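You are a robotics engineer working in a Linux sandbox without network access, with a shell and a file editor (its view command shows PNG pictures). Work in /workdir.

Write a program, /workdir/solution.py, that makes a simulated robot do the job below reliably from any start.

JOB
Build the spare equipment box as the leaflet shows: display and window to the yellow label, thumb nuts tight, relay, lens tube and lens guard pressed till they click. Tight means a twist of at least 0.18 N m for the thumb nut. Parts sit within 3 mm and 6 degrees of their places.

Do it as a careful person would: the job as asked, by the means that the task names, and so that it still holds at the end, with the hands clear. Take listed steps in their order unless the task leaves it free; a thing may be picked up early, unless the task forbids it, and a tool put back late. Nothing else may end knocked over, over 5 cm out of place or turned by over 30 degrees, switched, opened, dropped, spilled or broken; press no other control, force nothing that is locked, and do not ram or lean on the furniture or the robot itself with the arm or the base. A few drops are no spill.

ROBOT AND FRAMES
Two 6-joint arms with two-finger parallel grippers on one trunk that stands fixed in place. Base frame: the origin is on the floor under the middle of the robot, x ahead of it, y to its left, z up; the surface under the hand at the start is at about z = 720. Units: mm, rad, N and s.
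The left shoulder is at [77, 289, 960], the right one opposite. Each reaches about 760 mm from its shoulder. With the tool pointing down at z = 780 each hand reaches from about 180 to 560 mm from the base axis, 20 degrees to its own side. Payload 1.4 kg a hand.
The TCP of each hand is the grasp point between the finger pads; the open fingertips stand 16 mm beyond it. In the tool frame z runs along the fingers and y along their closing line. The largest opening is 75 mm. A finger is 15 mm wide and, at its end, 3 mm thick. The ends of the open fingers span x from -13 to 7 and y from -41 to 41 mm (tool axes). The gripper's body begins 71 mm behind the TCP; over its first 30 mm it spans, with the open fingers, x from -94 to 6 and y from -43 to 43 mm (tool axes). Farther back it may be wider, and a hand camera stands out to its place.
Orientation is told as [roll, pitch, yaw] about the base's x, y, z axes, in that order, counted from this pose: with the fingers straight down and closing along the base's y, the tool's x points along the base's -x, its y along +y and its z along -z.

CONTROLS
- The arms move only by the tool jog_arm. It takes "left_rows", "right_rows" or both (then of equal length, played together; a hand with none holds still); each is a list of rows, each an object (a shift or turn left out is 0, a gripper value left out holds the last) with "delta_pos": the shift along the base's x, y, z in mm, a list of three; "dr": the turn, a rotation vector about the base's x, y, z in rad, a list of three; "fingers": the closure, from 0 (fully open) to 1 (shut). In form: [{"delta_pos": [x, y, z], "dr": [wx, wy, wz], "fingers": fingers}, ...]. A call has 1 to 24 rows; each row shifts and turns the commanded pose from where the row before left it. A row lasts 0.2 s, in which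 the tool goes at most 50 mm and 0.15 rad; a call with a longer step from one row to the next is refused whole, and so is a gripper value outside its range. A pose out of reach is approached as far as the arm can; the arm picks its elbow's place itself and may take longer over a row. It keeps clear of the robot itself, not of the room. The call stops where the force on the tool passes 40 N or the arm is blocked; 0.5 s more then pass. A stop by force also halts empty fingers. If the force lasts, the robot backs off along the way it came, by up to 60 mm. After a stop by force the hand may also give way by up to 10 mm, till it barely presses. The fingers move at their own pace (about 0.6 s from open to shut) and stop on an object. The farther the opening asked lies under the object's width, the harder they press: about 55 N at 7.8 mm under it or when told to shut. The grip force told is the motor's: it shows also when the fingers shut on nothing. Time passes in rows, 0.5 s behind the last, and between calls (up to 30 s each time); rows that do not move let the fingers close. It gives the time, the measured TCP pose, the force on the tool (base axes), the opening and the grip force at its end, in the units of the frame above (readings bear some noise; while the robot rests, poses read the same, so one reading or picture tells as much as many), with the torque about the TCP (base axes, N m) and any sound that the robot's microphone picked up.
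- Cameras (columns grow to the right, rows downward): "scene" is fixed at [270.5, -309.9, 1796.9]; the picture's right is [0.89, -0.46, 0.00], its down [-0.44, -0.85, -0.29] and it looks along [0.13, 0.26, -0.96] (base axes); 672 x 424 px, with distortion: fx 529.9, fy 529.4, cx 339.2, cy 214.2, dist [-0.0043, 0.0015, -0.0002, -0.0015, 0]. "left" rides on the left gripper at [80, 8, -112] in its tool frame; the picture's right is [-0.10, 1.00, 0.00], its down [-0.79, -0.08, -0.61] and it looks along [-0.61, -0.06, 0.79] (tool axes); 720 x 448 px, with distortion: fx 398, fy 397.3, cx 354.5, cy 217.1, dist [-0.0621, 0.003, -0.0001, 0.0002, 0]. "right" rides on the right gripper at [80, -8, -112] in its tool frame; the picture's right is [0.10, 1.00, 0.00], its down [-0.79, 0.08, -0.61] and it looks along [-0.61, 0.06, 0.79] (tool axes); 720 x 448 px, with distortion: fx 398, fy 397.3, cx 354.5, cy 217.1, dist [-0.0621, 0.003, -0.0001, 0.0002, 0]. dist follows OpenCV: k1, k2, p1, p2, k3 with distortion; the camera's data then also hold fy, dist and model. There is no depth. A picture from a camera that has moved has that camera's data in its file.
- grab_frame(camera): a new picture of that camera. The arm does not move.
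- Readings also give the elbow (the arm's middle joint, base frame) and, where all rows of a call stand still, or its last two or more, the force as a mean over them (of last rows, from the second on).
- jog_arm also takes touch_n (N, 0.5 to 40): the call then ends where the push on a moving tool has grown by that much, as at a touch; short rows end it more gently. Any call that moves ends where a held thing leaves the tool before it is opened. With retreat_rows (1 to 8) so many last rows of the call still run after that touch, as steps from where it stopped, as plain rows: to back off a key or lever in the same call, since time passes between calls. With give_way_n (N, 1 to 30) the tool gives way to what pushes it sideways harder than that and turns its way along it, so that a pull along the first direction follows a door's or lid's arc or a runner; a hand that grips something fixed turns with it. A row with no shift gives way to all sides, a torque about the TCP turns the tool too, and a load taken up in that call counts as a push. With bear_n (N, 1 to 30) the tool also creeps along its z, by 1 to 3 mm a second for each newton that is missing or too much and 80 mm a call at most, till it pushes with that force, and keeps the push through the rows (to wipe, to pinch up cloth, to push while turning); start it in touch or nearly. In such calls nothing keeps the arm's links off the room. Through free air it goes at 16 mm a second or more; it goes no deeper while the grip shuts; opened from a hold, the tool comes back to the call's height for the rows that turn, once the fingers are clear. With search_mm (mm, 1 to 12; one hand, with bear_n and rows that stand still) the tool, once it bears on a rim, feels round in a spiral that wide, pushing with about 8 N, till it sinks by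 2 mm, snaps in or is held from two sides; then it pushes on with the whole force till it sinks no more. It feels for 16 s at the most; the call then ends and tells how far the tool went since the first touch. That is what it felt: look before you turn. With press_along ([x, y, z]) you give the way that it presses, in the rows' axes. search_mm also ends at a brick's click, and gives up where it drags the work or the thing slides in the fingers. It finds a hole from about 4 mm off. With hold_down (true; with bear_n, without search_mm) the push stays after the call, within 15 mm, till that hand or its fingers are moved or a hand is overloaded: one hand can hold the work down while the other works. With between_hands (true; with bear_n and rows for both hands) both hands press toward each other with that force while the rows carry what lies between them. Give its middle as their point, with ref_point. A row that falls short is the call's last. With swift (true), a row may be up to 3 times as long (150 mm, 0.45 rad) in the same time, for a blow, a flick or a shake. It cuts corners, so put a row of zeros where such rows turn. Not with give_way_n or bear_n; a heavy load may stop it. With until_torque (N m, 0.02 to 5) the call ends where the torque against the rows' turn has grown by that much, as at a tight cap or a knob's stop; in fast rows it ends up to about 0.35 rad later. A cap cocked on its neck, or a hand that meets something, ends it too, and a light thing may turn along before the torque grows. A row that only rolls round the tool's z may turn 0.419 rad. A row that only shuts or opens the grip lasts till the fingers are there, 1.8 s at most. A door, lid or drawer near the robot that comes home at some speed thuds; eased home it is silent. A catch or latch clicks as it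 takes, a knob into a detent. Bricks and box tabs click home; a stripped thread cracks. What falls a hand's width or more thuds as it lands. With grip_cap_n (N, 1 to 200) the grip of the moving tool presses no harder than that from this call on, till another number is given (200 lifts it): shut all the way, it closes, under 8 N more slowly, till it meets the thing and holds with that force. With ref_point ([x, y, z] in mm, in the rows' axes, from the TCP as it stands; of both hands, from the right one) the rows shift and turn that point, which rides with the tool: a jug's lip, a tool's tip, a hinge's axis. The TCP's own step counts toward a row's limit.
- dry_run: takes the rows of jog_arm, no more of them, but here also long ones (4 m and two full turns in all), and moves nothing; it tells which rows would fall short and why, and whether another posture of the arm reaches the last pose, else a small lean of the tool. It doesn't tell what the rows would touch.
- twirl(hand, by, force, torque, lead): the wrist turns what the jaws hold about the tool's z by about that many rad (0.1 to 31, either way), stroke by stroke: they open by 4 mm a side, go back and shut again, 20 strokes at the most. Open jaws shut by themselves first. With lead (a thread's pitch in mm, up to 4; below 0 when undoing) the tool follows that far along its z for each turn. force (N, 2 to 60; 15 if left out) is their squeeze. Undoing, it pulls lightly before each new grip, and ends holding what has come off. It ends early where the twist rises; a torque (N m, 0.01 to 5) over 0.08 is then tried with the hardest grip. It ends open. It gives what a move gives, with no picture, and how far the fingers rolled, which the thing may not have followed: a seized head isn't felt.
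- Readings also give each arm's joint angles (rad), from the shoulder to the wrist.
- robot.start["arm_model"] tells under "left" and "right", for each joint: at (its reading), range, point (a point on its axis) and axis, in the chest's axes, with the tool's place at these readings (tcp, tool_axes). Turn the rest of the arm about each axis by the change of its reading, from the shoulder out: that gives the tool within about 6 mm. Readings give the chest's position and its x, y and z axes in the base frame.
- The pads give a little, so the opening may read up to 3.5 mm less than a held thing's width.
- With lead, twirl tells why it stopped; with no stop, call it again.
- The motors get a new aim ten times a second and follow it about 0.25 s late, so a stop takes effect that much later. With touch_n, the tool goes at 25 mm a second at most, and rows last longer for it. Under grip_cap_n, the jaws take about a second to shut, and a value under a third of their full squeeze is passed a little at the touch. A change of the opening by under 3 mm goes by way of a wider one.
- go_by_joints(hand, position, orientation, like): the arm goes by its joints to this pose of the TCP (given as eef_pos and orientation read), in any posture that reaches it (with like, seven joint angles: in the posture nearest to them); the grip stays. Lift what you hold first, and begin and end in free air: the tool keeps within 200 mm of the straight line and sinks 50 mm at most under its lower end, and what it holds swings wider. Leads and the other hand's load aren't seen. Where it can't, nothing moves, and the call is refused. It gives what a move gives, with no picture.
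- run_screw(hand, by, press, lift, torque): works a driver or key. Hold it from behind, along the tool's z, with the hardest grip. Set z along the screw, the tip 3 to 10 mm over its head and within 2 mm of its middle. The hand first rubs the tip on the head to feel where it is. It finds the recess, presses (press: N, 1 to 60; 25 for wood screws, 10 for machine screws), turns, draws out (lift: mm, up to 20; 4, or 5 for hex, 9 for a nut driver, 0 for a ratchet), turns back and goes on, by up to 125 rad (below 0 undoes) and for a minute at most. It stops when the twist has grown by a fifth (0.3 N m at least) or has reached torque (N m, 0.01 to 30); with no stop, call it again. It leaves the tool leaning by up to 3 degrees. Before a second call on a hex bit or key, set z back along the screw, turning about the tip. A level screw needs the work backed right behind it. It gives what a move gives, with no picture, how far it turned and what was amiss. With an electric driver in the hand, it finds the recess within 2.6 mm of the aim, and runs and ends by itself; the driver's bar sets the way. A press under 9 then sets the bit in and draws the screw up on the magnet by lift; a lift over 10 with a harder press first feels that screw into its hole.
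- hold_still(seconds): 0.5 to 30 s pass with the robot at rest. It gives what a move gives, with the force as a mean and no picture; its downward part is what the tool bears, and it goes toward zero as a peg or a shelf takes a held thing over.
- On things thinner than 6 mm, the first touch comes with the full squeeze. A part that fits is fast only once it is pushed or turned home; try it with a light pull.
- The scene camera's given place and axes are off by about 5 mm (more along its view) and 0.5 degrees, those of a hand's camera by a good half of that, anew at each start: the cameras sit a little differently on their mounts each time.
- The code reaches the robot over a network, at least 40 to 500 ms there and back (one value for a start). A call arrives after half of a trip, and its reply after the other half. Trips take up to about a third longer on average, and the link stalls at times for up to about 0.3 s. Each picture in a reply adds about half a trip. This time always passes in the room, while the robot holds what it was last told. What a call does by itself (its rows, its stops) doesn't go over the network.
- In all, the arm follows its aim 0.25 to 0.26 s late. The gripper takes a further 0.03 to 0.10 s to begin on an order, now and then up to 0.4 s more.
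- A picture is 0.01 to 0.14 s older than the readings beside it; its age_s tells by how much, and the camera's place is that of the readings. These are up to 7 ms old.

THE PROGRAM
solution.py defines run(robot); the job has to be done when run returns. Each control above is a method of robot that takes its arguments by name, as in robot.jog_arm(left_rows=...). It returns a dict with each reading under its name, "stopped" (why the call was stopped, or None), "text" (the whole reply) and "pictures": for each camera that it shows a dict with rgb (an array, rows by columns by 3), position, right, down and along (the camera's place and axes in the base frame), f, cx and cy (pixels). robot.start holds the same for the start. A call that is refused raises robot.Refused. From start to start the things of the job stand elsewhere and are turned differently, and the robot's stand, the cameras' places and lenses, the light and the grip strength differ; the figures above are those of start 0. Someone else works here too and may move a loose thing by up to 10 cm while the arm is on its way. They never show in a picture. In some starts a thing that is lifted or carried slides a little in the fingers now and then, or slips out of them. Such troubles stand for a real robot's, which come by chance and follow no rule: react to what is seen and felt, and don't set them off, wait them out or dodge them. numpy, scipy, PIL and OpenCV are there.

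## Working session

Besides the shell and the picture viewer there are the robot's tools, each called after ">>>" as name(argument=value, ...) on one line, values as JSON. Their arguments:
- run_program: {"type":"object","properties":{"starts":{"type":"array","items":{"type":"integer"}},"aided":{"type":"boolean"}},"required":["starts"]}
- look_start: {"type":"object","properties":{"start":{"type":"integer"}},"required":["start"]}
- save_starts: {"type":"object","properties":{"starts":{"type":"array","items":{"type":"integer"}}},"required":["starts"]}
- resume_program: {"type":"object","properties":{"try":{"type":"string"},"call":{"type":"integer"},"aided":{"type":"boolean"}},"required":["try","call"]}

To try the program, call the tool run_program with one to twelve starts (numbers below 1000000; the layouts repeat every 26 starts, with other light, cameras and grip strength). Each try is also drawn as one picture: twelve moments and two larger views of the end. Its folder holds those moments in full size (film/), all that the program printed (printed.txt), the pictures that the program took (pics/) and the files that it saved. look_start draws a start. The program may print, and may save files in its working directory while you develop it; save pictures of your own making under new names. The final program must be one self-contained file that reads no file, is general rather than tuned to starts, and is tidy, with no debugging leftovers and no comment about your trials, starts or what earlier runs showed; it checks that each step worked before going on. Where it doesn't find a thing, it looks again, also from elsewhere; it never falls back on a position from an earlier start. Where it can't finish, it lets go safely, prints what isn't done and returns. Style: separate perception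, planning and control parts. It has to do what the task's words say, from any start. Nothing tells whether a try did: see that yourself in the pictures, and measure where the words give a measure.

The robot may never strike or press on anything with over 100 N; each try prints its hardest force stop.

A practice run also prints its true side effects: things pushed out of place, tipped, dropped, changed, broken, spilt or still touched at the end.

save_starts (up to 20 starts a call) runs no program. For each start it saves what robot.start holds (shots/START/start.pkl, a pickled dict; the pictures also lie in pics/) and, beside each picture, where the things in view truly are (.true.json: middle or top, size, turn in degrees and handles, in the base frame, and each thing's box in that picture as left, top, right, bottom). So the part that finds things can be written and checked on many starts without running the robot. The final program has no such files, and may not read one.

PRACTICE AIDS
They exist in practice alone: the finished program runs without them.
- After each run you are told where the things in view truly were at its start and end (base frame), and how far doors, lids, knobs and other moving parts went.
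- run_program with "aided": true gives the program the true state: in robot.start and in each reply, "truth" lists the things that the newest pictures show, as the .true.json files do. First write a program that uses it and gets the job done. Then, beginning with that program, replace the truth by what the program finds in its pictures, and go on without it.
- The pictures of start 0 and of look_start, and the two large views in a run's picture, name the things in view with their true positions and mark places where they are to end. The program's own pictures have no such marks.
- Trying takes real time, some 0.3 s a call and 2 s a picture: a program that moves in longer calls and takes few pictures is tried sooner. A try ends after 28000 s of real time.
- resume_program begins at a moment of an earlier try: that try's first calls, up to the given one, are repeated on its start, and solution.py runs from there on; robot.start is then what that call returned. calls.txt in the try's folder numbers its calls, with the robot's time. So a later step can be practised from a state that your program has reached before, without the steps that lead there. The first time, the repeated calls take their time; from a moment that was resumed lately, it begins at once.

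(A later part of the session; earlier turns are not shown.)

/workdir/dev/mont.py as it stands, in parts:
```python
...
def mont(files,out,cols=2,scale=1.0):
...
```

```bash
cd /workdir && cat src/d_view.py src/e_fit.py
```

```text
# ======================================================================================
# Perception: pictures
# ======================================================================================

class Picture:
    """One picture with its lens. `read` is the camera's pose as the robot tells it."""

    def __init__(self, data, camera, opening=None):
        self.camera, self.opening = camera, opening
        self.rgb = np.ascontiguousarray(data["rgb"], np.uint8)
        self.focal = np.array([data["f"], data.get("fy", data["f"])], float)
        self.centre = np.array([data["cx"], data["cy"]], float)
        self.dist = np.array(data.get("dist", np.zeros(5)), float)
        axes = np.array([data["right"], data["down"], data["along"]], float).T
        self.read = Pose(data["position"], Rotation.from_matrix(axes).as_matrix())
        self.pose = self.read
        self.free = np.ones(self.rgb.shape[:2], np.uint8)

    def pixels(self, local):
        """Points of the camera's frame to pixels."""
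        depth = np.maximum(local[..., 2], 1.0)
        x, y = local[..., 0] / depth, local[..., 1] / depth
        r2 = np.minimum(x * x + y * y, 2.5)
        k1, k2, p1, p2, k3 = self.dist
        radial = 1 + r2 * (k1 + r2 * (k2 + r2 * k3))
        bent = np.stack([x * radial + 2 * p1 * x * y + p2 * (r2 + 2 * x * x),
                         y * radial + p1 * (r2 + 2 * y * y) + 2 * p2 * x * y], -1)
        return bent * self.focal + self.centre

    def rays(self, pixels):
        """Pixels to directions in the camera's frame."""
        flat = (np.asarray(pixels, float) - self.centre) / self.focal
        ray = np.concatenate([flat, np.ones_like(flat[..., :1])], -1) * 100
        for _ in range(6):
            ray[..., :2] += (pixels - self.pixels(ray)) / self.focal * 100
        return unit(ray)

    def project(self, points):
        return self.pixels(self.pose.inv()(points))

    def on_level(self, pixels, z):
        """Where the rays of these pixels meet the level z."""
        way = self.rays(pixels) @ self.pose.R.T
        return self.pose.p + way * ((z - self.pose.p[2]) / np.minimum(way[..., 2:], -1e-3))

    def shows(self, pixels):
        """Whether pixels lie in the picture and clear of the gripper."""
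        return sample(self.free, pixels, cv2.INTER_NEAREST, cv2.BORDER_CONSTANT) > 0

    def colours(self, pixels):
        return sample(self.rgb, pixels).astype(np.float32)


def sample(image, pixels, way=cv2.INTER_LINEAR, border=cv2.BORDER_REPLICATE):
    shape = pixels.shape[:-1]
    count = int(np.prod(shape))
    grid = np.zeros(((count // 1024 + 1) * 1024, 2), np.float32)
    grid[:count] = np.clip(pixels.reshape(-1, 2), -1e4, 1e4)
    out = cv2.remap(image, grid.reshape(-1, 1024, 2), None, way, borderMode=border)
    return out.reshape((-1,) + image.shape[2:])[:count].reshape(shape + image.shape[2:])


# ======================================================================================
# Perception: fitting shapes to edges
# ======================================================================================

DIRECTIONS = 8


def mask_gripper(picture, mount, margin=3):
    """Marks what the hand's own fingers and body cover. mount: the camera in the tool's frame."""
    free = np.ones_like(picture.free)
    body = np.array([(x, y, z) for x in (8, -94) for y in (-45, 45) for z in (-74, -85)], float)
    rack = np.array([(x, y, z) for x in (8, -94) for y in (-38, 38) for z in (-64, -75)], float)
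    for piece in [*finger_pieces(picture.opening), body, rack]:
        corners = picture.pixels(mount.inv()(piece))
        cv2.fillConvexPoly(free, cv2.convexHull(np.round(corners).astype(np.int32)), 0)
    free[[0, -1]] = free[:, [0, -1]] = 0
    picture.free = cv2.erode(free, np.ones((2 * margin + 1,) * 2, np.uint8))


def edge_maps(picture):
    """For each of some directions, how clearly an edge with that normal shows at each pixel (0 to 255)."""
    if getattr(picture, "maps", None) is None:
        image = cv2.GaussianBlur(picture.rgb.astype(np.float32), (0, 0), 0.8)
        gx, gy = cv2.Sobel(image, -1, 1, 0, scale=1 / 8), cv2.Sobel(image, -1, 0, 1, scale=1 / 8)
        xx, xy, yy = ((a * b).mean(2) for a, b in ((gx, gx), (gx, gy), (gy, gy)))
        floor = 1.0 + 0.012 * image.mean(2) + 0.5 * cv2.blur(np.sqrt(xx + yy), (15, 15))
        layers = []
        for a in np.arange(DIRECTIONS) * np.pi / DIRECTIONS:
            across = xx * np.cos(a) ** 2 + 2 * xy * np.cos(a) * np.sin(a) + yy * np.sin(a) ** 2
            clear = np.maximum(across - 4 * (xx + yy - across), 0)
            layers.append((255 * clear / (clear + floor ** 2) * picture.free).astype(np.uint8))
        picture.maps = np.array(layers)
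    return picture.maps


@dataclass
class Edges:
    """Edge points of placed shapes as one picture should show them."""
    points: np.ndarray
    pixels: np.ndarray
    normals: np.ndarray
    group: np.ndarray

    def __len__(self):
        return len(self.points)


def expected_edges(picture, placed, blockers=(), spacing=4.0):
    """placed and blockers are lists of (shape, pose); both hide edges, only the first gives some."""
    eye, points, ways, groups = picture.pose.p, [], [], []
    for number, (shape, pose) in enumerate(placed):
        local_eye = pose.inv()(eye)
        p, way, group = shape.edges(local_eye, spacing * norm(local_eye - shape.middle) / picture.focal[0])
        points.append(pose(p))
        ways.append(way @ pose.R.T)
        groups.append(group + 1000 * number)
    points, ways, groups = np.vstack(points), np.vstack(ways), np.concatenate(groups)
    pixels = picture.project(points)
    keep = picture.shows(pixels) & (picture.pose.inv()(points)[:, 2] > 30)
    for shape, pose in [*placed, *blockers]:
        back = pose.inv()
        near = keep & (np.linalg.norm(np.cross(unit(points - eye), pose(shape.middle) - eye), axis=1) < shape.reach)
        if near.any():
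            keep[near] = ~shape.hides(back(eye), back(points[near]))
    points, pixels = points[keep], pixels[keep]
    along = unit(picture.project(points + 0.3 * ways[keep]) - pixels)
    return Edges(points, pixels, along[:, ::-1] * (1, -1), groups[keep])


def pixel_rates(picture, points, centre):
    """How the pixels of points move with a twist of them about centre: an array n x 2 x 6."""
    base = picture.project(points)
    shift = np.stack([(picture.project(points + 0.05 * e) - base) / 0.05 for e in np.eye(3)], -1)
    return np.concatenate([shift, np.cross((points - centre)[:, None], shift)], -1)


def edge_support(picture, pixels, normals, slack=0):
    """The clearness (0 to 1) of edges at pixels (... x n x 2), each within slack pixels."""
    maps = edge_maps(picture)
    if slack:
        maps = np.array([cv2.blur(cv2.dilate(m, np.ones((slack + 1,) * 2, np.uint8)), (slack + 1,) * 2) for m in maps])
    layer = np.round(np.arctan2(normals[..., 1], normals[..., 0]) / np.pi * DIRECTIONS).astype(int) % DIRECTIONS
    u = np.clip(pixels[..., 0] + 0.5, 0, maps.shape[2] - 1).astype(int)
    v = np.clip(pixels[..., 1] + 0.5, 0, maps.shape[1] - 1).astype(int)
    return maps[layer, v, u] / 255.0


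def edge_candidates(picture, edges, reach, most=4):
    """Looks along each normal. Gives the offsets of the clearest steps in colour and their weights."""
    offsets = np.arange(-reach - 1.5, reach + 1.6, 0.5)
    normal = edges.normals[:, None, None]
    grid = (edges.pixels[:, None, None] + offsets[:, None, None] * normal
            + np.array([-1.2, 0, 1.2])[:, None] * normal[..., ::-1] * (1, -1))
    profile = picture.colours(grid).mean(2)
    step = np.sqrt(((profile[:, 3:] - profile[:, :-3]) ** 2).mean(2))
    step = (step[:, 1:] + step[:, :-1]) / 2
    floor = 2.5 + 0.03 * profile[:, 2:-2].mean(2)
    a, b, c = step[:, :-2], step[:, 1:-1], step[:, 2:]
    strongest = cv2.dilate(step, np.ones((1, 11), np.uint8))[:, 1:-1]
    weight = (b >= a) * (b > c) * b ** 2 / (b ** 2 + floor[:, 1:-1] ** 2) * np.minimum(1.6 * b / (strongest + 1e-6), 1) ** 2
    weight = weight * picture.shows(grid[:, 3:-3, 1])
    place = offsets[3:-3] + 0.25 * (a - c) / np.minimum(a - 2 * b + c, -1e-6)
    best = np.argsort(-weight, 1)[:, :most]
    weight = np.take_along_axis(weight, best, 1)
    return np.take_along_axis(place, best, 1) * (weight > 0), weight


def settle(rates, offsets, weights, start, widths, pull):
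    """Robust least squares for rates @ x = one of each row's offsets, with a unit prior about -pull."""
    x = start
    for width in widths:
        miss = offsets - (rates @ x)[:, None]
        share = weights * np.exp(-0.5 * (miss / width) ** 2)
        pick = share.argmax(1)[:, None]
        w = np.take_along_axis(share, pick, 1)[:, 0]
        target = np.take_along_axis(offsets, pick, 1)[:, 0]
        information = (rates.T * w) @ rates / max(width, 1.0) ** 2 + np.eye(len(x))
        x = np.linalg.solve(information, (rates.T * w) @ target / max(width, 1.0) ** 2 - pull)
    share = (weights * np.exp(-0.5 * ((offsets - (rates @ x)[:, None]) / widths[-1]) ** 2)).max(1)
    return x, share, information


@dataclass
class Fit:
    """move carries the shapes from where they were expected to where they are seen."""
    move: Pose
    score: float
    count: int
    spread: np.ndarray = None
    edges: Edges = None
    share: np.ndarray = None


def fit_edges(picture, placed, centre, freedom, blockers=(), search=True, spacing=4.0):
    """Moves the placed shapes as one onto the picture's edges.

    freedom (6 x k) holds the twists about centre that are one standard deviation each."""
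    total, move, fit = np.zeros(freedom.shape[1]), Pose(), Fit(Pose(), 0.0, 0)
    for stage in ("search", "rough", "fine", "fine")[0 if search else 1:]:
        edges = expected_edges(picture, [(s, move @ p) for s, p in placed], blockers, spacing)
        if len(edges) < 6:
            return Fit(Pose(), 0.0, len(edges))
        rates = pixel_rates(picture, edges.points, centre + freedom[:3] @ total) @ freedom
        if stage == "search":
            total = search_edges(picture, edges, rates)
        else:
            reach, widths = (5, (2.5, 2, 1.5, 1.2, 1, 0.8)) if stage == "rough" else (2.5, (1, 0.8, 0.7, 0.7))
            step, share, information = settle((edges.normals[:, :, None] * rates).sum(1),
                                              *edge_candidates(picture, edges, reach), 0 * total, widths, total)
            total = total + step
            fit = Fit(move, float(share.mean()), len(edges), freedom @ np.linalg.solve(information, freedom.T), edges, share)
        move = fit.move = Pose().moved(freedom @ total, centre)
    return fit


def search_edges(picture, edges, rates):
    """The best of many trial moves, drawn ever closer round the best ones so far."""
    draw = np.random.default_rng(0)
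    some = draw.permutation(len(edges))[:160]
    pixels, normals, rates = edges.pixels[some], edges.normals[some], rates[some]
    k = rates.shape[2]
    wide = np.sqrt((rates ** 2).sum(1).mean(0))
    if norm(wide) < 2.0:
        return np.zeros(k)
    trials = np.vstack([np.zeros(k), 1.3 * draw.normal(size=(int(np.clip(25 * norm(wide) ** 1.5, 200, 4000)), k))])
    for slack, radius in ((4, 3.0), (4, 1.5), (2, 0.8), (2, 0)):
        moved = pixels + np.einsum("nak,tk->tna", rates, trials)
        value = edge_support(picture, moved, normals, slack).mean(1) - 0.004 * (trials ** 2).sum(1)
        best = trials[np.argsort(-value)[:12]]
        trials = np.vstack([best, best.repeat(40, 0) + draw.normal(size=(480, k)) * np.minimum(radius / wide, 0.6)])
    return best[0]


def freedom_of(shift, turn):
    """Independent shifts (mm) and turns (degrees) about the base's axes, as standard deviations."""
    sizes = np.concatenate([np.broadcast_to(shift, 3), np.radians(np.broadcast_to(turn, 3))])
    return np.diag(sizes)[:, sizes > 0]
```

```bash
cd /workdir && cat dev/lib.py dev/util.py dev/mont.py dev/base0.py dev/dims.py dev/kin.py
```

```text
import glob,pickle,sys,os
os.environ['OPENBLAS_NUM_THREADS']='1'
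sys.path.insert(0,'/workdir/dev')
for _f in sorted(glob.glob('/workdir/src/*.py')): exec(compile(open(_f).read(),_f,'exec'))
from mont import mont
np.set_printoptions(precision=2,suppress=True,linewidth=170)
exec(open('/workdir/dev/util.py').read())
NAMES={'stud bracket':'bracket','damper':'damper','spacer sleeve':'sleeve','carrier plate':'plate','spare gauge':'gauge','backup cell':'cell','drier cartridge':'drier','hood':'hood','thumb nut':'nut','relay':'relay','lens tube':'tube','lens guard':'guard'}
def nominal_mount(side):
    s=1 if side=='left' else -1
    right=np.array([-0.10*s,1,0]); along=np.array([-0.61,-0.06*s,0.79]); down=np.array([-0.79,-0.08*s,-0.61])
    return Pose(CAMERA_AT[side],Rotation.from_matrix(np.array([right,down,along]).T).as_matrix())
def truth_of(L):
    T={}
    for l in L:
        for t in l['truth'] or []: T[(t['name'],tuple(t['centre']))]=t
    return [(NAMES[t['name']],upright(t['centre'][0],t['centre'][1],t['foot_top_z'][0],np.radians(t['yaw']))) for t in T.values()]
def pic_of(l):
    P=Picture(l['pic'],l['cam'],l['opening'])
    if l['cam']!='scene': mask_gripper(P,nominal_mount(l['cam']))
    return P
def draw(P,placed,z=1,blockers=(),gain=1.3,col=(0,0,255),im=None):
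    if im is None:
        im=cv2.resize(cv2.convertScaleAbs(P.rgb[...,::-1].copy(),alpha=gain),None,fx=z,fy=z,interpolation=cv2.INTER_CUBIC)
    if placed:
      e=expected_edges(P,placed,blockers,spacing=3 if z>1 else 4)
      for u in e.pixels: cv2.circle(im,(int(((u[0]+.5)*z-.5)*16),int(((u[1]+.5)*z-.5)*16)),10 if z<3 else 16,col,-1,cv2.LINE_AA,4)
    return im
def true_pose(P,truth,verbose=False):
    placed=[(SHAPES[n],p) for n,p in truth if n in SHAPES]
    f=fit_edges(P,placed,P.pose.p,freedom_of(8,3.0))
    P.pose=f.move.inv()@P.pose
    f=fit_edges(P,placed,P.on_level(P.centre-[0,100],720),freedom_of(5,1.5))
    P.pose=f.move.inv()@P.pose
    return f
def plane(P,T,o,a,b,ra,rb,s=4,gain=1.5,grid=10):
    A,B=np.meshgrid(np.arange(*ra,1/s),np.arange(*rb,1/s))
    X=T(np.array(o)+A[...,None]*np.array(a)+B[...,None]*np.array(b))
    im=cv2.convertScaleAbs(P.colours(P.project(X))[...,::-1].copy(),alpha=gain); ov=im.copy()
    for x in range(ra[0],ra[1],grid): cv2.line(ov,(int((x-ra[0])*s),0),(int((x-ra[0])*s),2000),(0,0,255) if x%50==0 else (0,255,255),1)
    for x in range(rb[0],rb[1],grid): cv2.line(ov,(0,int((x-rb[0])*s)),(2000,int((x-rb[0])*s)),(0,0,255) if x%50==0 else (0,255,255),1)
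    im=cv2.addWeighted(im,0.6,ov,0.4,0)
    for x in range(ra[0],ra[1],2*grid): cv2.putText(im,str(x),(int((x-ra[0])*s),12),0,0.4,(255,0,255),1)
    for x in range(rb[0],rb[1],grid): cv2.putText(im,str(x),(0,int((x-rb[0])*s)),0,0.4,(255,0,255),1)
    return im
ex,ey,ez=np.eye(3)
import sys,cv2,numpy as np
def mont(files,out,cols=2,scale=1.0):
    ims=[cv2.imread(f) if isinstance(f,str) else f for f in files]
    h=max(i.shape[0] for i in ims); w=max(i.shape[1] for i in ims)
    rows=(len(ims)+cols-1)//cols
    M=np.zeros((rows*h,cols*w,3),np.uint8)
    for k,i in enumerate(ims):
        M[k//cols*h:k//cols*h+i.shape[0],k%cols*w:k%cols*w+i.shape[1]]=i
    if scale!=1: M=cv2.resize(M,None,fx=scale,fy=scale,interpolation=cv2.INTER_AREA if scale<1 else cv2.INTER_CUBIC)
    cv2.imwrite(out,M)
if __name__=='__main__':
    mont(sys.argv[4:],sys.argv[1],int(sys.argv[2]),float(sys.argv[3]))
import numpy as np, cv2, pickle, time
from scipy.spatial.transform import Rotation as Rot
np.set_printoptions(precision=2,suppress=True,linewidth=160)
R0=np.diag([-1.,1.,-1.])
def rot_of(rpy): return Rot.from_euler('xyz',rpy).as_matrix()@R0
def ori(yaw=0,pitch=0,roll=0): return Rot.from_euler('xyz',[roll,pitch,yaw]).as_matrix()@R0
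def Rx(a): c,s=np.cos(a),np.sin(a); return np.array([[1,0,0],[0,c,-s],[0,s,c]])
def Ry(a): c,s=np.cos(a),np.sin(a); return np.array([[c,0,s],[0,1,0],[-s,0,c]])
def Rz(a): c,s=np.cos(a),np.sin(a); return np.array([[c,-s,0],[s,c,0],[0,0,1]])
def base(side): return np.array([60,300. if side=='left' else -300.,960])
def fk(side,q):
    A=Rz(q[0]); phi=q[1]+q[2]+q[3]
    R=A@Ry(phi)@Rx(q[4])@Rz(q[5])
    return base(side)+A@(np.array([20,0,0])+Ry(q[1])@[0,0,264]+Ry(q[1]+q[2])@[-60,0,245]+Ry(phi)@[0,0,74])+R@[44,0,166.3],R
def canon(side,j):
    s=-1 if side=='left' else 1
    return np.array([s*j[0],j[1],j[3],j[4],s*(j[5]-np.pi/2),s*j[6]])
def ik(side,p,R):
    W=np.array(p)-R@[44,0,166.3]-base(side); az=np.arctan2(W[1],W[0])
    M=Rz(-az)@R; b=-np.arcsin(M[1,2]); phi=np.arctan2(M[0,2],M[2,2])%(2*np.pi); g=np.arctan2(M[1,0],M[1,1])
    r=np.hypot(W[0],W[1])-20-74*np.sin(phi); h=W[2]-74*np.cos(phi); d=np.hypot(r,h); l2=np.hypot(60,245)
    c=(d*d-264**2-l2**2)/(2*264*l2)
    if c>0.998: return None
    e=np.arccos(c); q2=np.arctan2(r,h)-np.arctan2(l2*np.sin(e),264+l2*np.cos(e)); q3=e+np.arctan2(60,245)
    q=np.array([az,q2,q3,phi-q2-q3,b,g])
    if abs(q[3])>1.52 or abs(b)>1.5 or abs(g)>2.04 or q2>2.04: return None
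    return q
LOG=[]
def radial(side,p):
    return np.arctan2(p[1]-(300 if side=='left' else -300),p[0]-60)
class Arm:
    def __init__(s,robot,side):
        s.r=robot; s.side=side; s.upd(robot.start); s.cp=s.p.copy(); s.cR=s.R.copy(); s.verbose=True
    def upd(s,o):
        s.o=o; s.p=np.array(o[s.side+'_eef_pos'],float); s.R=rot_of(o[s.side+'_orientation'])
    def jog(s,rows,**k):
        o=s.r.jog_arm(**{s.side+'_rows':rows},**k); s.upd(o); s.say(o); return o
    def say(s,o):
        for l in o['text'].split('\n'):
            if not l.startswith(('left_','right_','chest','t:')) and 'joints allow' not in l: print('   >',l)
    def report(s,o):
        if s.verbose: print(s.side,'t',o['t'],'cmd',s.cp.round(1),'err',s.p-s.cp,'rot',np.degrees(Rot.from_matrix(s.R@s.cR.T).as_rotvec()).round(1),'F',o[s.side+'_ft_force'],'op',o[s.side+'_opening'],o['stopped'] or '')
    def go(s,p,R=None,step=45,fingers=None,**k):
        p=np.array(p,float); R=s.cR if R is None else R
        d=p-s.cp; w=Rot.from_matrix(R@s.cR.T).as_rotvec()
        n=int(max(1,np.ceil(np.linalg.norm(d)/step),np.ceil(np.linalg.norm(w)/0.14)))
        rows=[{'delta_pos':list(d/n),'dr':list(w/n)} for i in range(n)]
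        if fingers is not None: rows[0]['fingers']=fingers
        for i in range(0,n,24): o=s.jog(rows[i:i+24],**k)
        s.cp=p; s.cR=R; s.report(o)
        if o['stopped'] or 'out of reach' in o['text']: s.cp=s.p.copy(); s.cR=s.R.copy()
        return o
    def goj(s,p,R,fingers=None):
        q0=ik(s.side,s.cp,s.cR); q1=ik(s.side,p,R)
        if q1 is None: print('no ik',p); return None
        if q0 is None: q0=canon(s.side,s.o[s.side+'_joint angles'])
        for n in range(1,200):
            P=[(s.cp,s.cR)]+[fk(s.side,q0+(q1-q0)*k/n) for k in range(1,n+1)]
            rows=[{'delta_pos':list(b[0]-a[0]),'dr':list(Rot.from_matrix(b[1]@a[1].T).as_rotvec())} for a,b in zip(P,P[1:])]
            if all(np.linalg.norm(r['delta_pos'])<49 and np.linalg.norm(r['dr'])<0.148 for r in rows): break
        if fingers is not None: rows[0]['fingers']=fingers
        for i in range(0,n,24): o=s.jog(rows[i:i+24])
        s.cp=np.array(p,float); s.cR=R; s.report(o)
        if o['stopped'] or 'out of reach' in o['text']: s.cp=s.p.copy(); s.cR=s.R.copy()
        return o
    def look(s,cam=None,tag=''):
        cam=cam or s.side
        o=s.r.grab_frame(camera=cam)
        LOG.append(dict(cam=cam,tag=tag,pic=o['pictures'][cam],truth=o.get('truth'),q=s.o[s.side+'_joint angles'],p=s.p,R=s.R,opening=s.o[s.side+'_opening'],o={k:v for k,v in s.o.items() if k not in('pictures','truth')}))
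        return o
def dump(): pickle.dump(LOG,open('log.pkl','wb'))
def polar(side,r,az,z,tilt=0,dyaw=0):
    b=base(side); return np.array([b[0]+r*np.cos(az),b[1]+r*np.sin(az),z]),ori(yaw=az+dyaw,pitch=-tilt)
exec(open('/workdir/dev/lib.py').read())
import scipy.sparse as sp, scipy.sparse.linalg as spl
PAR=dict(dr=10,dh=15,di=3.7,sr=7,sh=46,si=3.6,nr=13,n0=6,nh=15,ni=3.2,cr=7,ch=32,cb=2.6,cbh=33.5,yr=9,yh=34,
 pl=140,pw=104,pt=3,hx=58,hy=40,hr=4,gy=-27,gl=76,gw=46,gh=14.5,gli=72,gwi=42,rx=-30,ry=27,rl=30,rw=24,rh=14.5,rli=26,rwi=20,cx=3,cy=28,cR=9.7,cRi=7.8,cH=14.5,yx=33,yy=28,yR=11.7,yRi=9.8,yH=14.5,
 bl=200,bw=103,bh=20,b0=1.5,sx=58,sy=40,st=3,sH=102,Gl=70,Gw=40,Gh=35,Gr=4.5,GH=43,
 Hl=147,Hw=116,Hh=54,Hx=58,Hy=40,Hr=4,By=-26,Br=9,Al=46,Aw=14,Ay=22,AH=70,Wx=39,Wh=39,
 Rl=24,Rw=18,Rh=28,tr=7,th=26,ti=5,ur=13,uh=14,ui=4.7)
def models(p):
    p=type('P',(),p); C=[(i,j) for i in(-1,1) for j in(-1,1)]
    return dict(damper=Shape([Cylinder(p.dr,0,p.dh)],[Ring(p.di,p.dh)]),sleeve=Shape([Cylinder(p.sr,0,p.sh)],[Ring(p.si,p.sh)]),
    nut=Shape([Cylinder(p.nr,p.n0,p.nh)],[Ring(p.ni,p.nh)]),cell=Shape([Cylinder(p.cr,0,p.ch),Cylinder(p.cb,p.ch,p.cbh,rims='top')]),drier=Shape([Cylinder(p.yr,0,p.yh)]),
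    plate=Shape([centred_box(p.pl,p.pw,0,p.pt,rims='top bottom'),centred_box(p.gl,p.gw,p.pt,p.gh,0,p.gy),centred_box(p.rl,p.rw,p.pt,p.rh,p.rx,p.ry),Cylinder(p.cR,p.pt,p.cH,p.cx,p.cy),Cylinder(p.yR,p.pt,p.yH,p.yx,p.yy)],
      [Ring(p.hr,p.pt,i*p.hx,j*p.hy) for i,j in C]+[rectangle(p.gli,p.gwi,p.gh,0,p.gy),rectangle(p.rli,p.rwi,p.rh,p.rx,p.ry),Ring(p.cRi,p.cH,p.cx,p.cy),Ring(p.yRi,p.yH,p.yx,p.yy)]),
    bracket=Shape([centred_box(p.bl,p.bw,p.b0,p.bh,rims='top')]+[Cylinder(p.st,p.bh,p.sH,i*p.sx,j*p.sy) for i,j in C]),
    gauge=Shape([centred_box(p.Gl,p.Gw,0,p.Gh),Cylinder(p.Gr,p.Gh,p.GH)]),
    hood=Shape([centred_box(p.Hl,p.Hw,0,p.Hh,rims='top'),centred_box(p.Al,p.Aw,p.Hh,p.AH,0,p.Ay)],[Ring(p.Hr,p.Hh,i*p.Hx,j*p.Hy) for i,j in C]+[Ring(p.Br,p.Hh,0,p.By),Outline([(-p.Wx,-58,0),(-p.Wx,-58,p.Wh),(p.Wx,-58,p.Wh),(p.Wx,-58,0)])]),
    relay=Shape([centred_box(p.Rl,p.Rw,0,p.Rh)]),tube=Shape([Cylinder(p.tr,0,p.th)],[Ring(p.ti,p.th)]),guard=Shape([Cylinder(p.ur,0,p.uh)],[Ring(p.ui,p.uh)]))
if __name__=='__main__':
  SHAPES.update(models(PAR))
  scenes=[]
  for fs in (['007_start13','008_start13'],['007_start0'],['007_start19'],['007_start7']):
    L=[l for f in fs for l in pickle.load(open(f'runs/{f}/log.pkl','rb')) if l['cam']!='scene' and l['tag']!='grip']; T=truth_of(L); Ps=[]
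    for l in L:
        P=pic_of(l); f=true_pose(P,T); P.maps=None
        if f.score>0.45 and f.count>200: Ps.append(P)
    T=[[n,p,p,1] for n,p in T]
    if len(fs)==2:
        for n,xy,k in (('relay',(452,-125),24),('guard',(436,-265),26),('tube',(672,-48),43)):
            P=pic_of(L[k]); true_pose(P,[(t[0],t[1]) for t in T])
            fs_=[(fit_edges(P,[(SHAPES[n],upright(*xy,yaw=y))],np.array([*xy,720]),freedom_of([8,8,0],[0,0,15 if n=='relay' else 0])),y) for y in (np.arange(0,3.1,0.5) if n=='relay' else [0])]
            f,y=max(fs_,key=lambda a:a[0].score); q=f.move@upright(*xy,yaw=y); print(n,q.p,q.yaw,f.score); T.append([n,q,q,0])
    scenes.append((T,Ps)); print(len(Ps))
  names=list(PAR); P0=dict(PAR)
  for it in range(8):
    M=models(PAR); dM={k:models({**PAR,k:PAR[k]+0.002}) for k in names}
    uses={n:[k for k in names if repr((dM[k][n].solids,dM[k][n].marks))!=repr((M[n].solids,M[n].marks))] for n in M}
    rows=[];rhs=[];nv=len(names); I=[];J=[];V=[];R=0; slots=[]; stats={}
    def add(cols,A,b):
        global R
        I.append(np.repeat(np.arange(len(b))+R,len(cols))); J.append(np.tile(cols,len(b))); V.append(A.ravel()); rhs.append(b); R+=len(b)
    for T,Ps in scenes:
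        o0=nv; nv+=3*len(T); c0=nv; nv+=6*len(Ps); slots.append((o0,c0))
        for a,t in enumerate(T):
            w=np.array([3,3,200.])*(1 if t[3] else 0.01); add(o0+3*a+np.arange(3),np.diag(w),w*np.array([*(t[2].p-t[1].p)[:2],wrap(t[2].yaw-t[1].yaw)]))
        for b,P in enumerate(Ps):
            add(c0+6*b+np.arange(6),np.diag([.1,.1,.1,30,30,30]),np.zeros(6))
            allp=[(M[t[0]],t[1]) for t in T]
            for a,t in enumerate(T):
                n,pose=t[:2]; eye=pose.inv()(P.pose.p); dist=norm(eye)
                if dist>420: continue
                step=4*dist/398; p,w,g=M[n].edges(eye,step); X=pose(p); uv=P.project(X); keep=P.shows(uv)
                if keep.sum()<10: continue
                for s_,p_ in allp: keep&=~s_.hides(p_.inv()(P.pose.p),p_.inv()(X))
                if keep.sum()<10: continue
                al=unit(P.project(X+0.3*w@pose.R.T)-uv); N=al[:,::-1]*(1,-1)
                e=Edges(X[keep],uv[keep],N[keep],g[keep]); off,wt=edge_candidates(P,e,4)
                sg=[2,1.5,1.2,1,.8,.7,.6,.6][it]; sh=wt*np.exp(-.5*(off/sg)**2); k=sh.argmax(1); off=off[np.arange(len(k)),k]; sh=sh.max(1)
                A=[];cols=[]
                for q in uses[n]:
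                    p2=dM[q][n].edges(eye,step)[0]
                    if p2.shape!=p.shape: continue
                    A.append(((P.project(pose(p2))-uv)*N).sum(1)[keep]/0.002); cols.append(names.index(q))
                ro=(e.normals[:,:,None]*pixel_rates(P,e.points,pose.p)).sum(1)[:,[0,1,5]]
                rc=-(e.normals[:,:,None]*pixel_rates(P,e.points,P.pose.p)).sum(1)
                s=np.sqrt(sh); add(np.r_[cols,o0+3*a+np.arange(3),c0+6*b+np.arange(6)].astype(int),np.c_[np.array(A).T,ro,rc]*s[:,None],off*s)
                stats.setdefault(n,[]).append(sh.mean())
    add(np.arange(len(names)),np.eye(len(names))*1.0,np.zeros(len(names)))
    A=sp.csr_matrix((np.concatenate(V),(np.concatenate(I),np.concatenate(J))),shape=(R,nv)); H=(A.T@A).toarray(); x=np.linalg.solve(H,A.T@np.concatenate(rhs))*1.4
    for k,q in enumerate(names): PAR[q]+=x[k]
    for (T,Ps),(o0,c0) in zip(scenes,slots):
        for a,t in enumerate(T): d=x[o0+3*a:][:3]; t[1]=t[1].moved(np.array([d[0],d[1],0,0,0,d[2]]),t[1].p)
        for b,P in enumerate(Ps): P.pose=P.pose.moved(x[c0+6*b:][:6],P.pose.p)
  print({n:round(np.mean(v),2) for n,v in stats.items()})
  print(' '.join(f'{k}={PAR[k]:.1f}' for k in names))
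  pickle.dump((PAR,[([(t[0],t[1].p,t[1].R) for t in T],[(P.camera,P.read.p,P.read.R,P.pose.p,P.pose.R) for P in Ps]) for T,Ps in scenes]),open('dev/dims.pkl','wb'))
  M=models(PAR); T,Ps=scenes[0]; n=len(Ps)
  mont([draw(P,[(M[t[0]],t[1]) for t in T],z=1.4) for P in (Ps[-2],Ps[-5],Ps[-20],Ps[-11])],'view/m.png',2,1)
exec(open('/workdir/dev/lib.py').read())
PAR,S=pickle.load(open('dev/dims.pkl','rb'))
def frames(side,q):
    A=rot_z(q[0]); P=[ARM_BASE[side]]; X=[UP]
    p=P[0]+A@[SHOULDER,0,0]; P.append(p); X.append(A[:,1])
    p=p+A@rot_y(q[1])@[0,0,UPPER_ARM]; P.append(p); X.append(A[:,1])
    p=p+A@rot_y(q[1]+q[2])@FOREARM; P.append(p); X.append(A[:,1])
    B=A@rot_y(q[1]+q[2]+q[3]); p=p+B@[0,0,WRIST]; P.append(p); X.append(B[:,0])
    P.append(p); X.append(B@rot_x(q[4])[:,2])
    return np.array(P),np.array(X)
def torques(side,q):
    P,X=frames(side,q); T=forward(side,q)
    M=[(1.2,(P[1]+P[2])/2,1),(1.0,(P[2]+P[3])/2,2),(0.45,(P[3]+P[4])/2,3),(0.4,P[4],4),(0.7,T([-44,0,-90]),5)]
    return np.array([sum(np.cross(c-P[i],-9.81*m*UP)@X[i] for m,c,j in M if j>=i)/1000 for i in range(6)])
if __name__=='__main__':
  for T,Ps in S[:2]:
    for side in SIDES:
      for c,rp,rR,tp,tR in Ps[:34]:
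        if c!=side: continue
        M=nominal_mount(side).inv(); a=Pose(rp,rR)@M; b=Pose(tp,tR)@M
        qa=inverse(side,a,0,3); 
        if qa is None: continue
        P,X=frames(side,qa); J=np.vstack([np.cross(X,a.p-P).T,X.T]); e=np.r_[b.p-a.p,vector_of(b.R@a.R.T)]
        print(side[0],qa,'dq',np.degrees(np.linalg.solve(J,e)).round(1),'tau',torques(side,qa)[1:].round(1),'dp',e[:3].round(1))
      print()
```

View /workdir/start0/pics/000_scene.png

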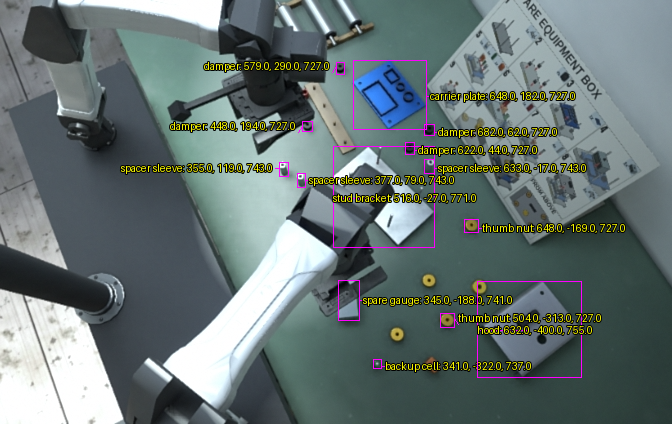

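```bash
cd /workdir && cat solution.py | tail -n +74; ls runs/008_start13 runs/007_start13 runs/008_start13/pics | head -40; python3 -c "
import pickle
PAR,S=pickle.load(open('dev/dims.pkl','rb'))
print(' '.join(f'{k}={v:.1f}' for k,v in PAR.items()))
"; cat shots/0/pics/000_scene.true.json | head -60
```

```text
def view(A,X,h,dy=0,tilt=0,ahead=25):
    az=radial(A.side,X)+dy
    for t in np.arange(tilt,1.0,0.05):
        R=ori(yaw=az,pitch=-t); p=np.array(X,float)-R[:,2]*h-R[:,0]*(0.35*h-10)*0
        if ik(A.side,p,R) is not None: break
    A.goj(p+[0,0,0],R); A.look(tag=str(X))
def run(robot):
    L=Arm(robot,'left'); R=Arm(robot,'right'); L.verbose=R.verbose=False
    L.goj(*polar('left',250,0.9,980))
    for X in ([370,-112,740],[452,-125,740],[436,-265,735],[461,-212,740],[287,-325,730],[378,14,735],[449,-40,750]):
        view(R,X,70); view(R,X,70,dy=0.9 if X[1]<-100 else -0.7,tilt=0.35)
    R.go(R.cp+[0,0,90])
    for dy,t in ((0,0),(0.9,0.1),(-0.9,0.1),(1.7,0.0),(-1.7,0.)): 
        view(R,[561,-281,780],100,dy=dy,tilt=t)
    R.goj(*polar('right',300,0,950))
    view(R,[556,-75,790],90); view(R,[556,-75,790],110,dy=-0.5); view(R,[690,-60,740],150)
    R.goj(*polar('right',250,-0.9,950))
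    for dy in (0,0.8,-0.8):
        view(L,[632,179,730],110,dy=dy)
    view(L,[632,179,730],60)
    L.goj(*polar('left',300,0,950))
    # gripper seen by the other hand
    for yaw in (0,-1.57):
        R.goj([330,-110,830],ori(yaw=yaw+0.0 if yaw==0 else 1.57),fingers=0.5)
        L.goj([330,110,900],ori(yaw=-1.57,pitch=-0.5),fingers=0); L.look(tag='grip'); L.look('scene')
        L.goj([330,200,900],ori(yaw=-1.57,pitch=-0.5))
    dump()
runs/007_start13:
calls.txt
film
film.png
log.pkl
pics
printed.txt
solution.py

runs/008_start13:
calls.txt
film
film.png
log.pkl
pics
printed.txt
solution.py

runs/008_start13/pics:
000_left.json
000_left.png
000_right.json
000_right.png
000_scene.json
000_scene.png
003_right.json
003_right.png
006_right.json
006_right.png
008_right.json
008_right.png
010_right.json
010_right.png
013_right.json
013_right.png
015_right.json
015_right.png
017_right.json
017_right.png
020_right.json
dr=9.9 dh=14.7 di=3.4 sr=6.9 sh=45.5 si=3.4 nr=12.4 n0=4.5 nh=13.9 ni=3.2 cr=6.8 ch=31.1 cb=2.3 cbh=32.7 yr=8.8 yh=32.8 pl=139.8 pw=103.8 pt=4.4 hx=58.0 hy=40.0 hr=3.5 gy=-25.8 gl=77.0 gw=46.7 gh=13.4 gli=74.5 gwi=43.9 rx=-30.9 ry=29.3 rl=30.7 rw=24.6 rh=13.1 rli=30.6 rwi=24.6 cx=3.0 cy=29.3 cR=9.8 cRi=7.2 cH=14.6 yx=33.1 yy=29.2 yR=11.7 yRi=9.2 yH=14.6 bl=199.6 bw=104.7 bh=19.3 b0=1.5 sx=58.0 sy=40.0 st=2.6 sH=101.6 Gl=69.3 Gw=38.7 Gh=35.4 Gr=4.7 GH=41.5 Hl=147.2 Hw=112.3 Hh=49.6 Hx=58.0 Hy=40.0 Hr=3.9 By=-26.1 Br=9.2 Al=43.6 Aw=14.6 Ay=21.4 AH=66.9 Wx=38.9 Wh=38.4 Rl=23.1 Rw=17.3 Rh=30.1 tr=7.8 th=23.8 ti=5.0 ur=12.9 uh=13.2 ui=4.8
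{"time_s": 0.0, "things": [{"name": "stud bracket", "centre": [516.0, -27.0, 771.0], "size": [200.0, 105.0, 102.0], "yaw": -75.0, "tilt": 0, "foot_top_z": [720.0, 822.0], "box": [333, 146, 434, 247]}, {"name": "damper", "centre": [579.0, 290.0, 727.0], "size": [20.0, 20.0, 15.0], "yaw": -71.0, "tilt": 0, "foot_top_z": [720.0, 735.0], "box": [336, 62, 344, 74]}, {"name": "spacer sleeve", "centre": [633.0, -17.0, 743.0], "size": [14.0, 14.0, 46.0], "yaw": -149.0, "tilt": 0, "foot_top_z": [720.0, 766.0], "box": [424, 159, 434, 173]}, {"name": "damper", "centre": [448.0, 194.0, 727.0], "size": [20.0, 20.0, 15.0], "yaw": 136.0, "tilt": 0, "foot_top_z": [720.0, 735.0], "box": [302, 121, 312, 131]}, {"name": "spacer sleeve", "centre": [355.0, 119.0, 743.0], "size": [14.0, 14.0, 46.0], "yaw": 65.0, "tilt": 0, "foot_top_z": [720.0, 766.0], "box": [279, 162, 288, 176]}, {"name": "damper", "centre": [682.0, 62.0, 727.0], "size": [20.0, 20.0, 15.0], "yaw": 154.0, "tilt": 0, "foot_top_z": [720.0, 735.0], "box": [424, 124, 434, 135]}, {"name": "spacer sleeve", "centre": [408.0, -55.0, 743.0], "size": [14.0, 14.0, 46.0], "yaw": 110.0, "tilt": 0, "foot_top_z": [720.0, 766.0]}, {"name": "damper", "centre": [622.0, 44.0, 727.0], "size": [20.0, 20.0, 15.0], "yaw": -6.0, "tilt": 0, "foot_top_z": [720.0, 735.0], "box": [405, 142, 414, 154]}, {"name": "spacer sleeve", "centre": [377.0, 79.0, 743.0], "size": [14.0, 14.0, 46.0], "yaw": -165.0, "tilt": 0, "foot_top_z": [720.0, 766.0], "box": [297, 173, 305, 187]}, {"name": "carrier plate", "centre": [648.0, 182.0, 727.0], "size": [140.0, 104.0, 15.0], "yaw": -84.0, "tilt": 0, "foot_top_z": [720.0, 735.0], "box": [353, 60, 426, 129]}, {"name": "spare gauge", "centre": [345.0, -188.0, 741.0], "size": [70.0, 40.0, 43.0], "yaw": -112.0, "tilt": 0, "foot_top_z":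 [720.0, 763.0], "box": [338, 280, 359, 320]}, {"name": "backup cell", "centre": [341.0, -322.0, 737.0], "size": [14.0, 14.0, 34.0], "yaw": 29.0, "tilt": 0, "foot_top_z": [720.0, 753.0], "box": [373, 359, 381, 368]}, {"name": "drier cartridge", "centre": [339.0, 18.0, 737.0], "size": [18.0, 18.0, 34.0], "yaw": -12.0, "tilt": 0, "foot_top_z": [720.0, 754.0]}, {"name": "hood", "centre": [632.0, -400.0, 755.0], "size": [147.0, 116.0, 70.0], "yaw": 7.0, "tilt": 0, "foot_top_z": [720.0, 790.0], "box": [477, 281, 581, 377]}, {"name": "thumb nut", "centre": [648.0, -169.0, 727.0], "size": [26.0, 26.0, 15.0], "yaw": 39.0, "tilt": 0, "foot_top_z": [720.0, 735.0], "box": [464, 219, 478, 232]}, {"name": "thumb nut", "centre": [504.0, -313.0, 727.0], "size": [26.0, 26.0, 15.0], "yaw": 85.0, "tilt": 0, "foot_top_z": [720.0, 735.0], "box": [440, 313, 454, 327]}]}
```

```bash
cd /workdir && ls runs/007_start13/pics/*.png | wc -l && python3 - <<'E'
exec(open('/workdir/dev/lib.py').read())
L=pickle.load(open('runs/007_start13/log.pkl','rb'))
for i,l in enumerate(L): print(i,l['cam'],l['tag'],l['p'].round(0) if l['cam']!='scene' else '',l['opening'])
ims=[L[i]['pic']['rgb'][...,::-1] for i in (1,2,3,4)]
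mont(ims,'view/m.png',2,1)
E
```

```text
26
0 scene   0.2
1 right  [ 252. -431.  978.] 0.2
2 right  [ 260. -282.  980.] 0.2
3 right  [ 221. -135.  979.] 0.2
4 right  [309.  15. 959.] 0.2
5 right  [ 458. -340.  901.] 0.2
6 right  [ 394. -118.  899.] 0.2
7 right  [374. -86. 900.] 0.2
8 right  [ 332. -114.  860.] 0.2
9 right  [481. -72. 879.] 0.2
10 right  [ 351. -142.  901.] 0.2
11 right  [389. -24. 860.] 0.2
12 left  [248. 431. 980.] 0.0
13 left  [259. 279. 979.] 0.0
14 left  [220. 137. 979.] 0.0
15 left  [308. -13. 959.] 0.0
16 left  [457. 340. 901.] 0.0
17 left  [391. 118. 899.] 0.0
18 left  [374.  86. 901.] 0.0
19 left  [333. 114. 861.] 0.0
20 left  [482.  72. 880.] 0.0
21 left  [350. 142. 901.] 0.0
22 left  [389.  24. 860.] 0.0
```

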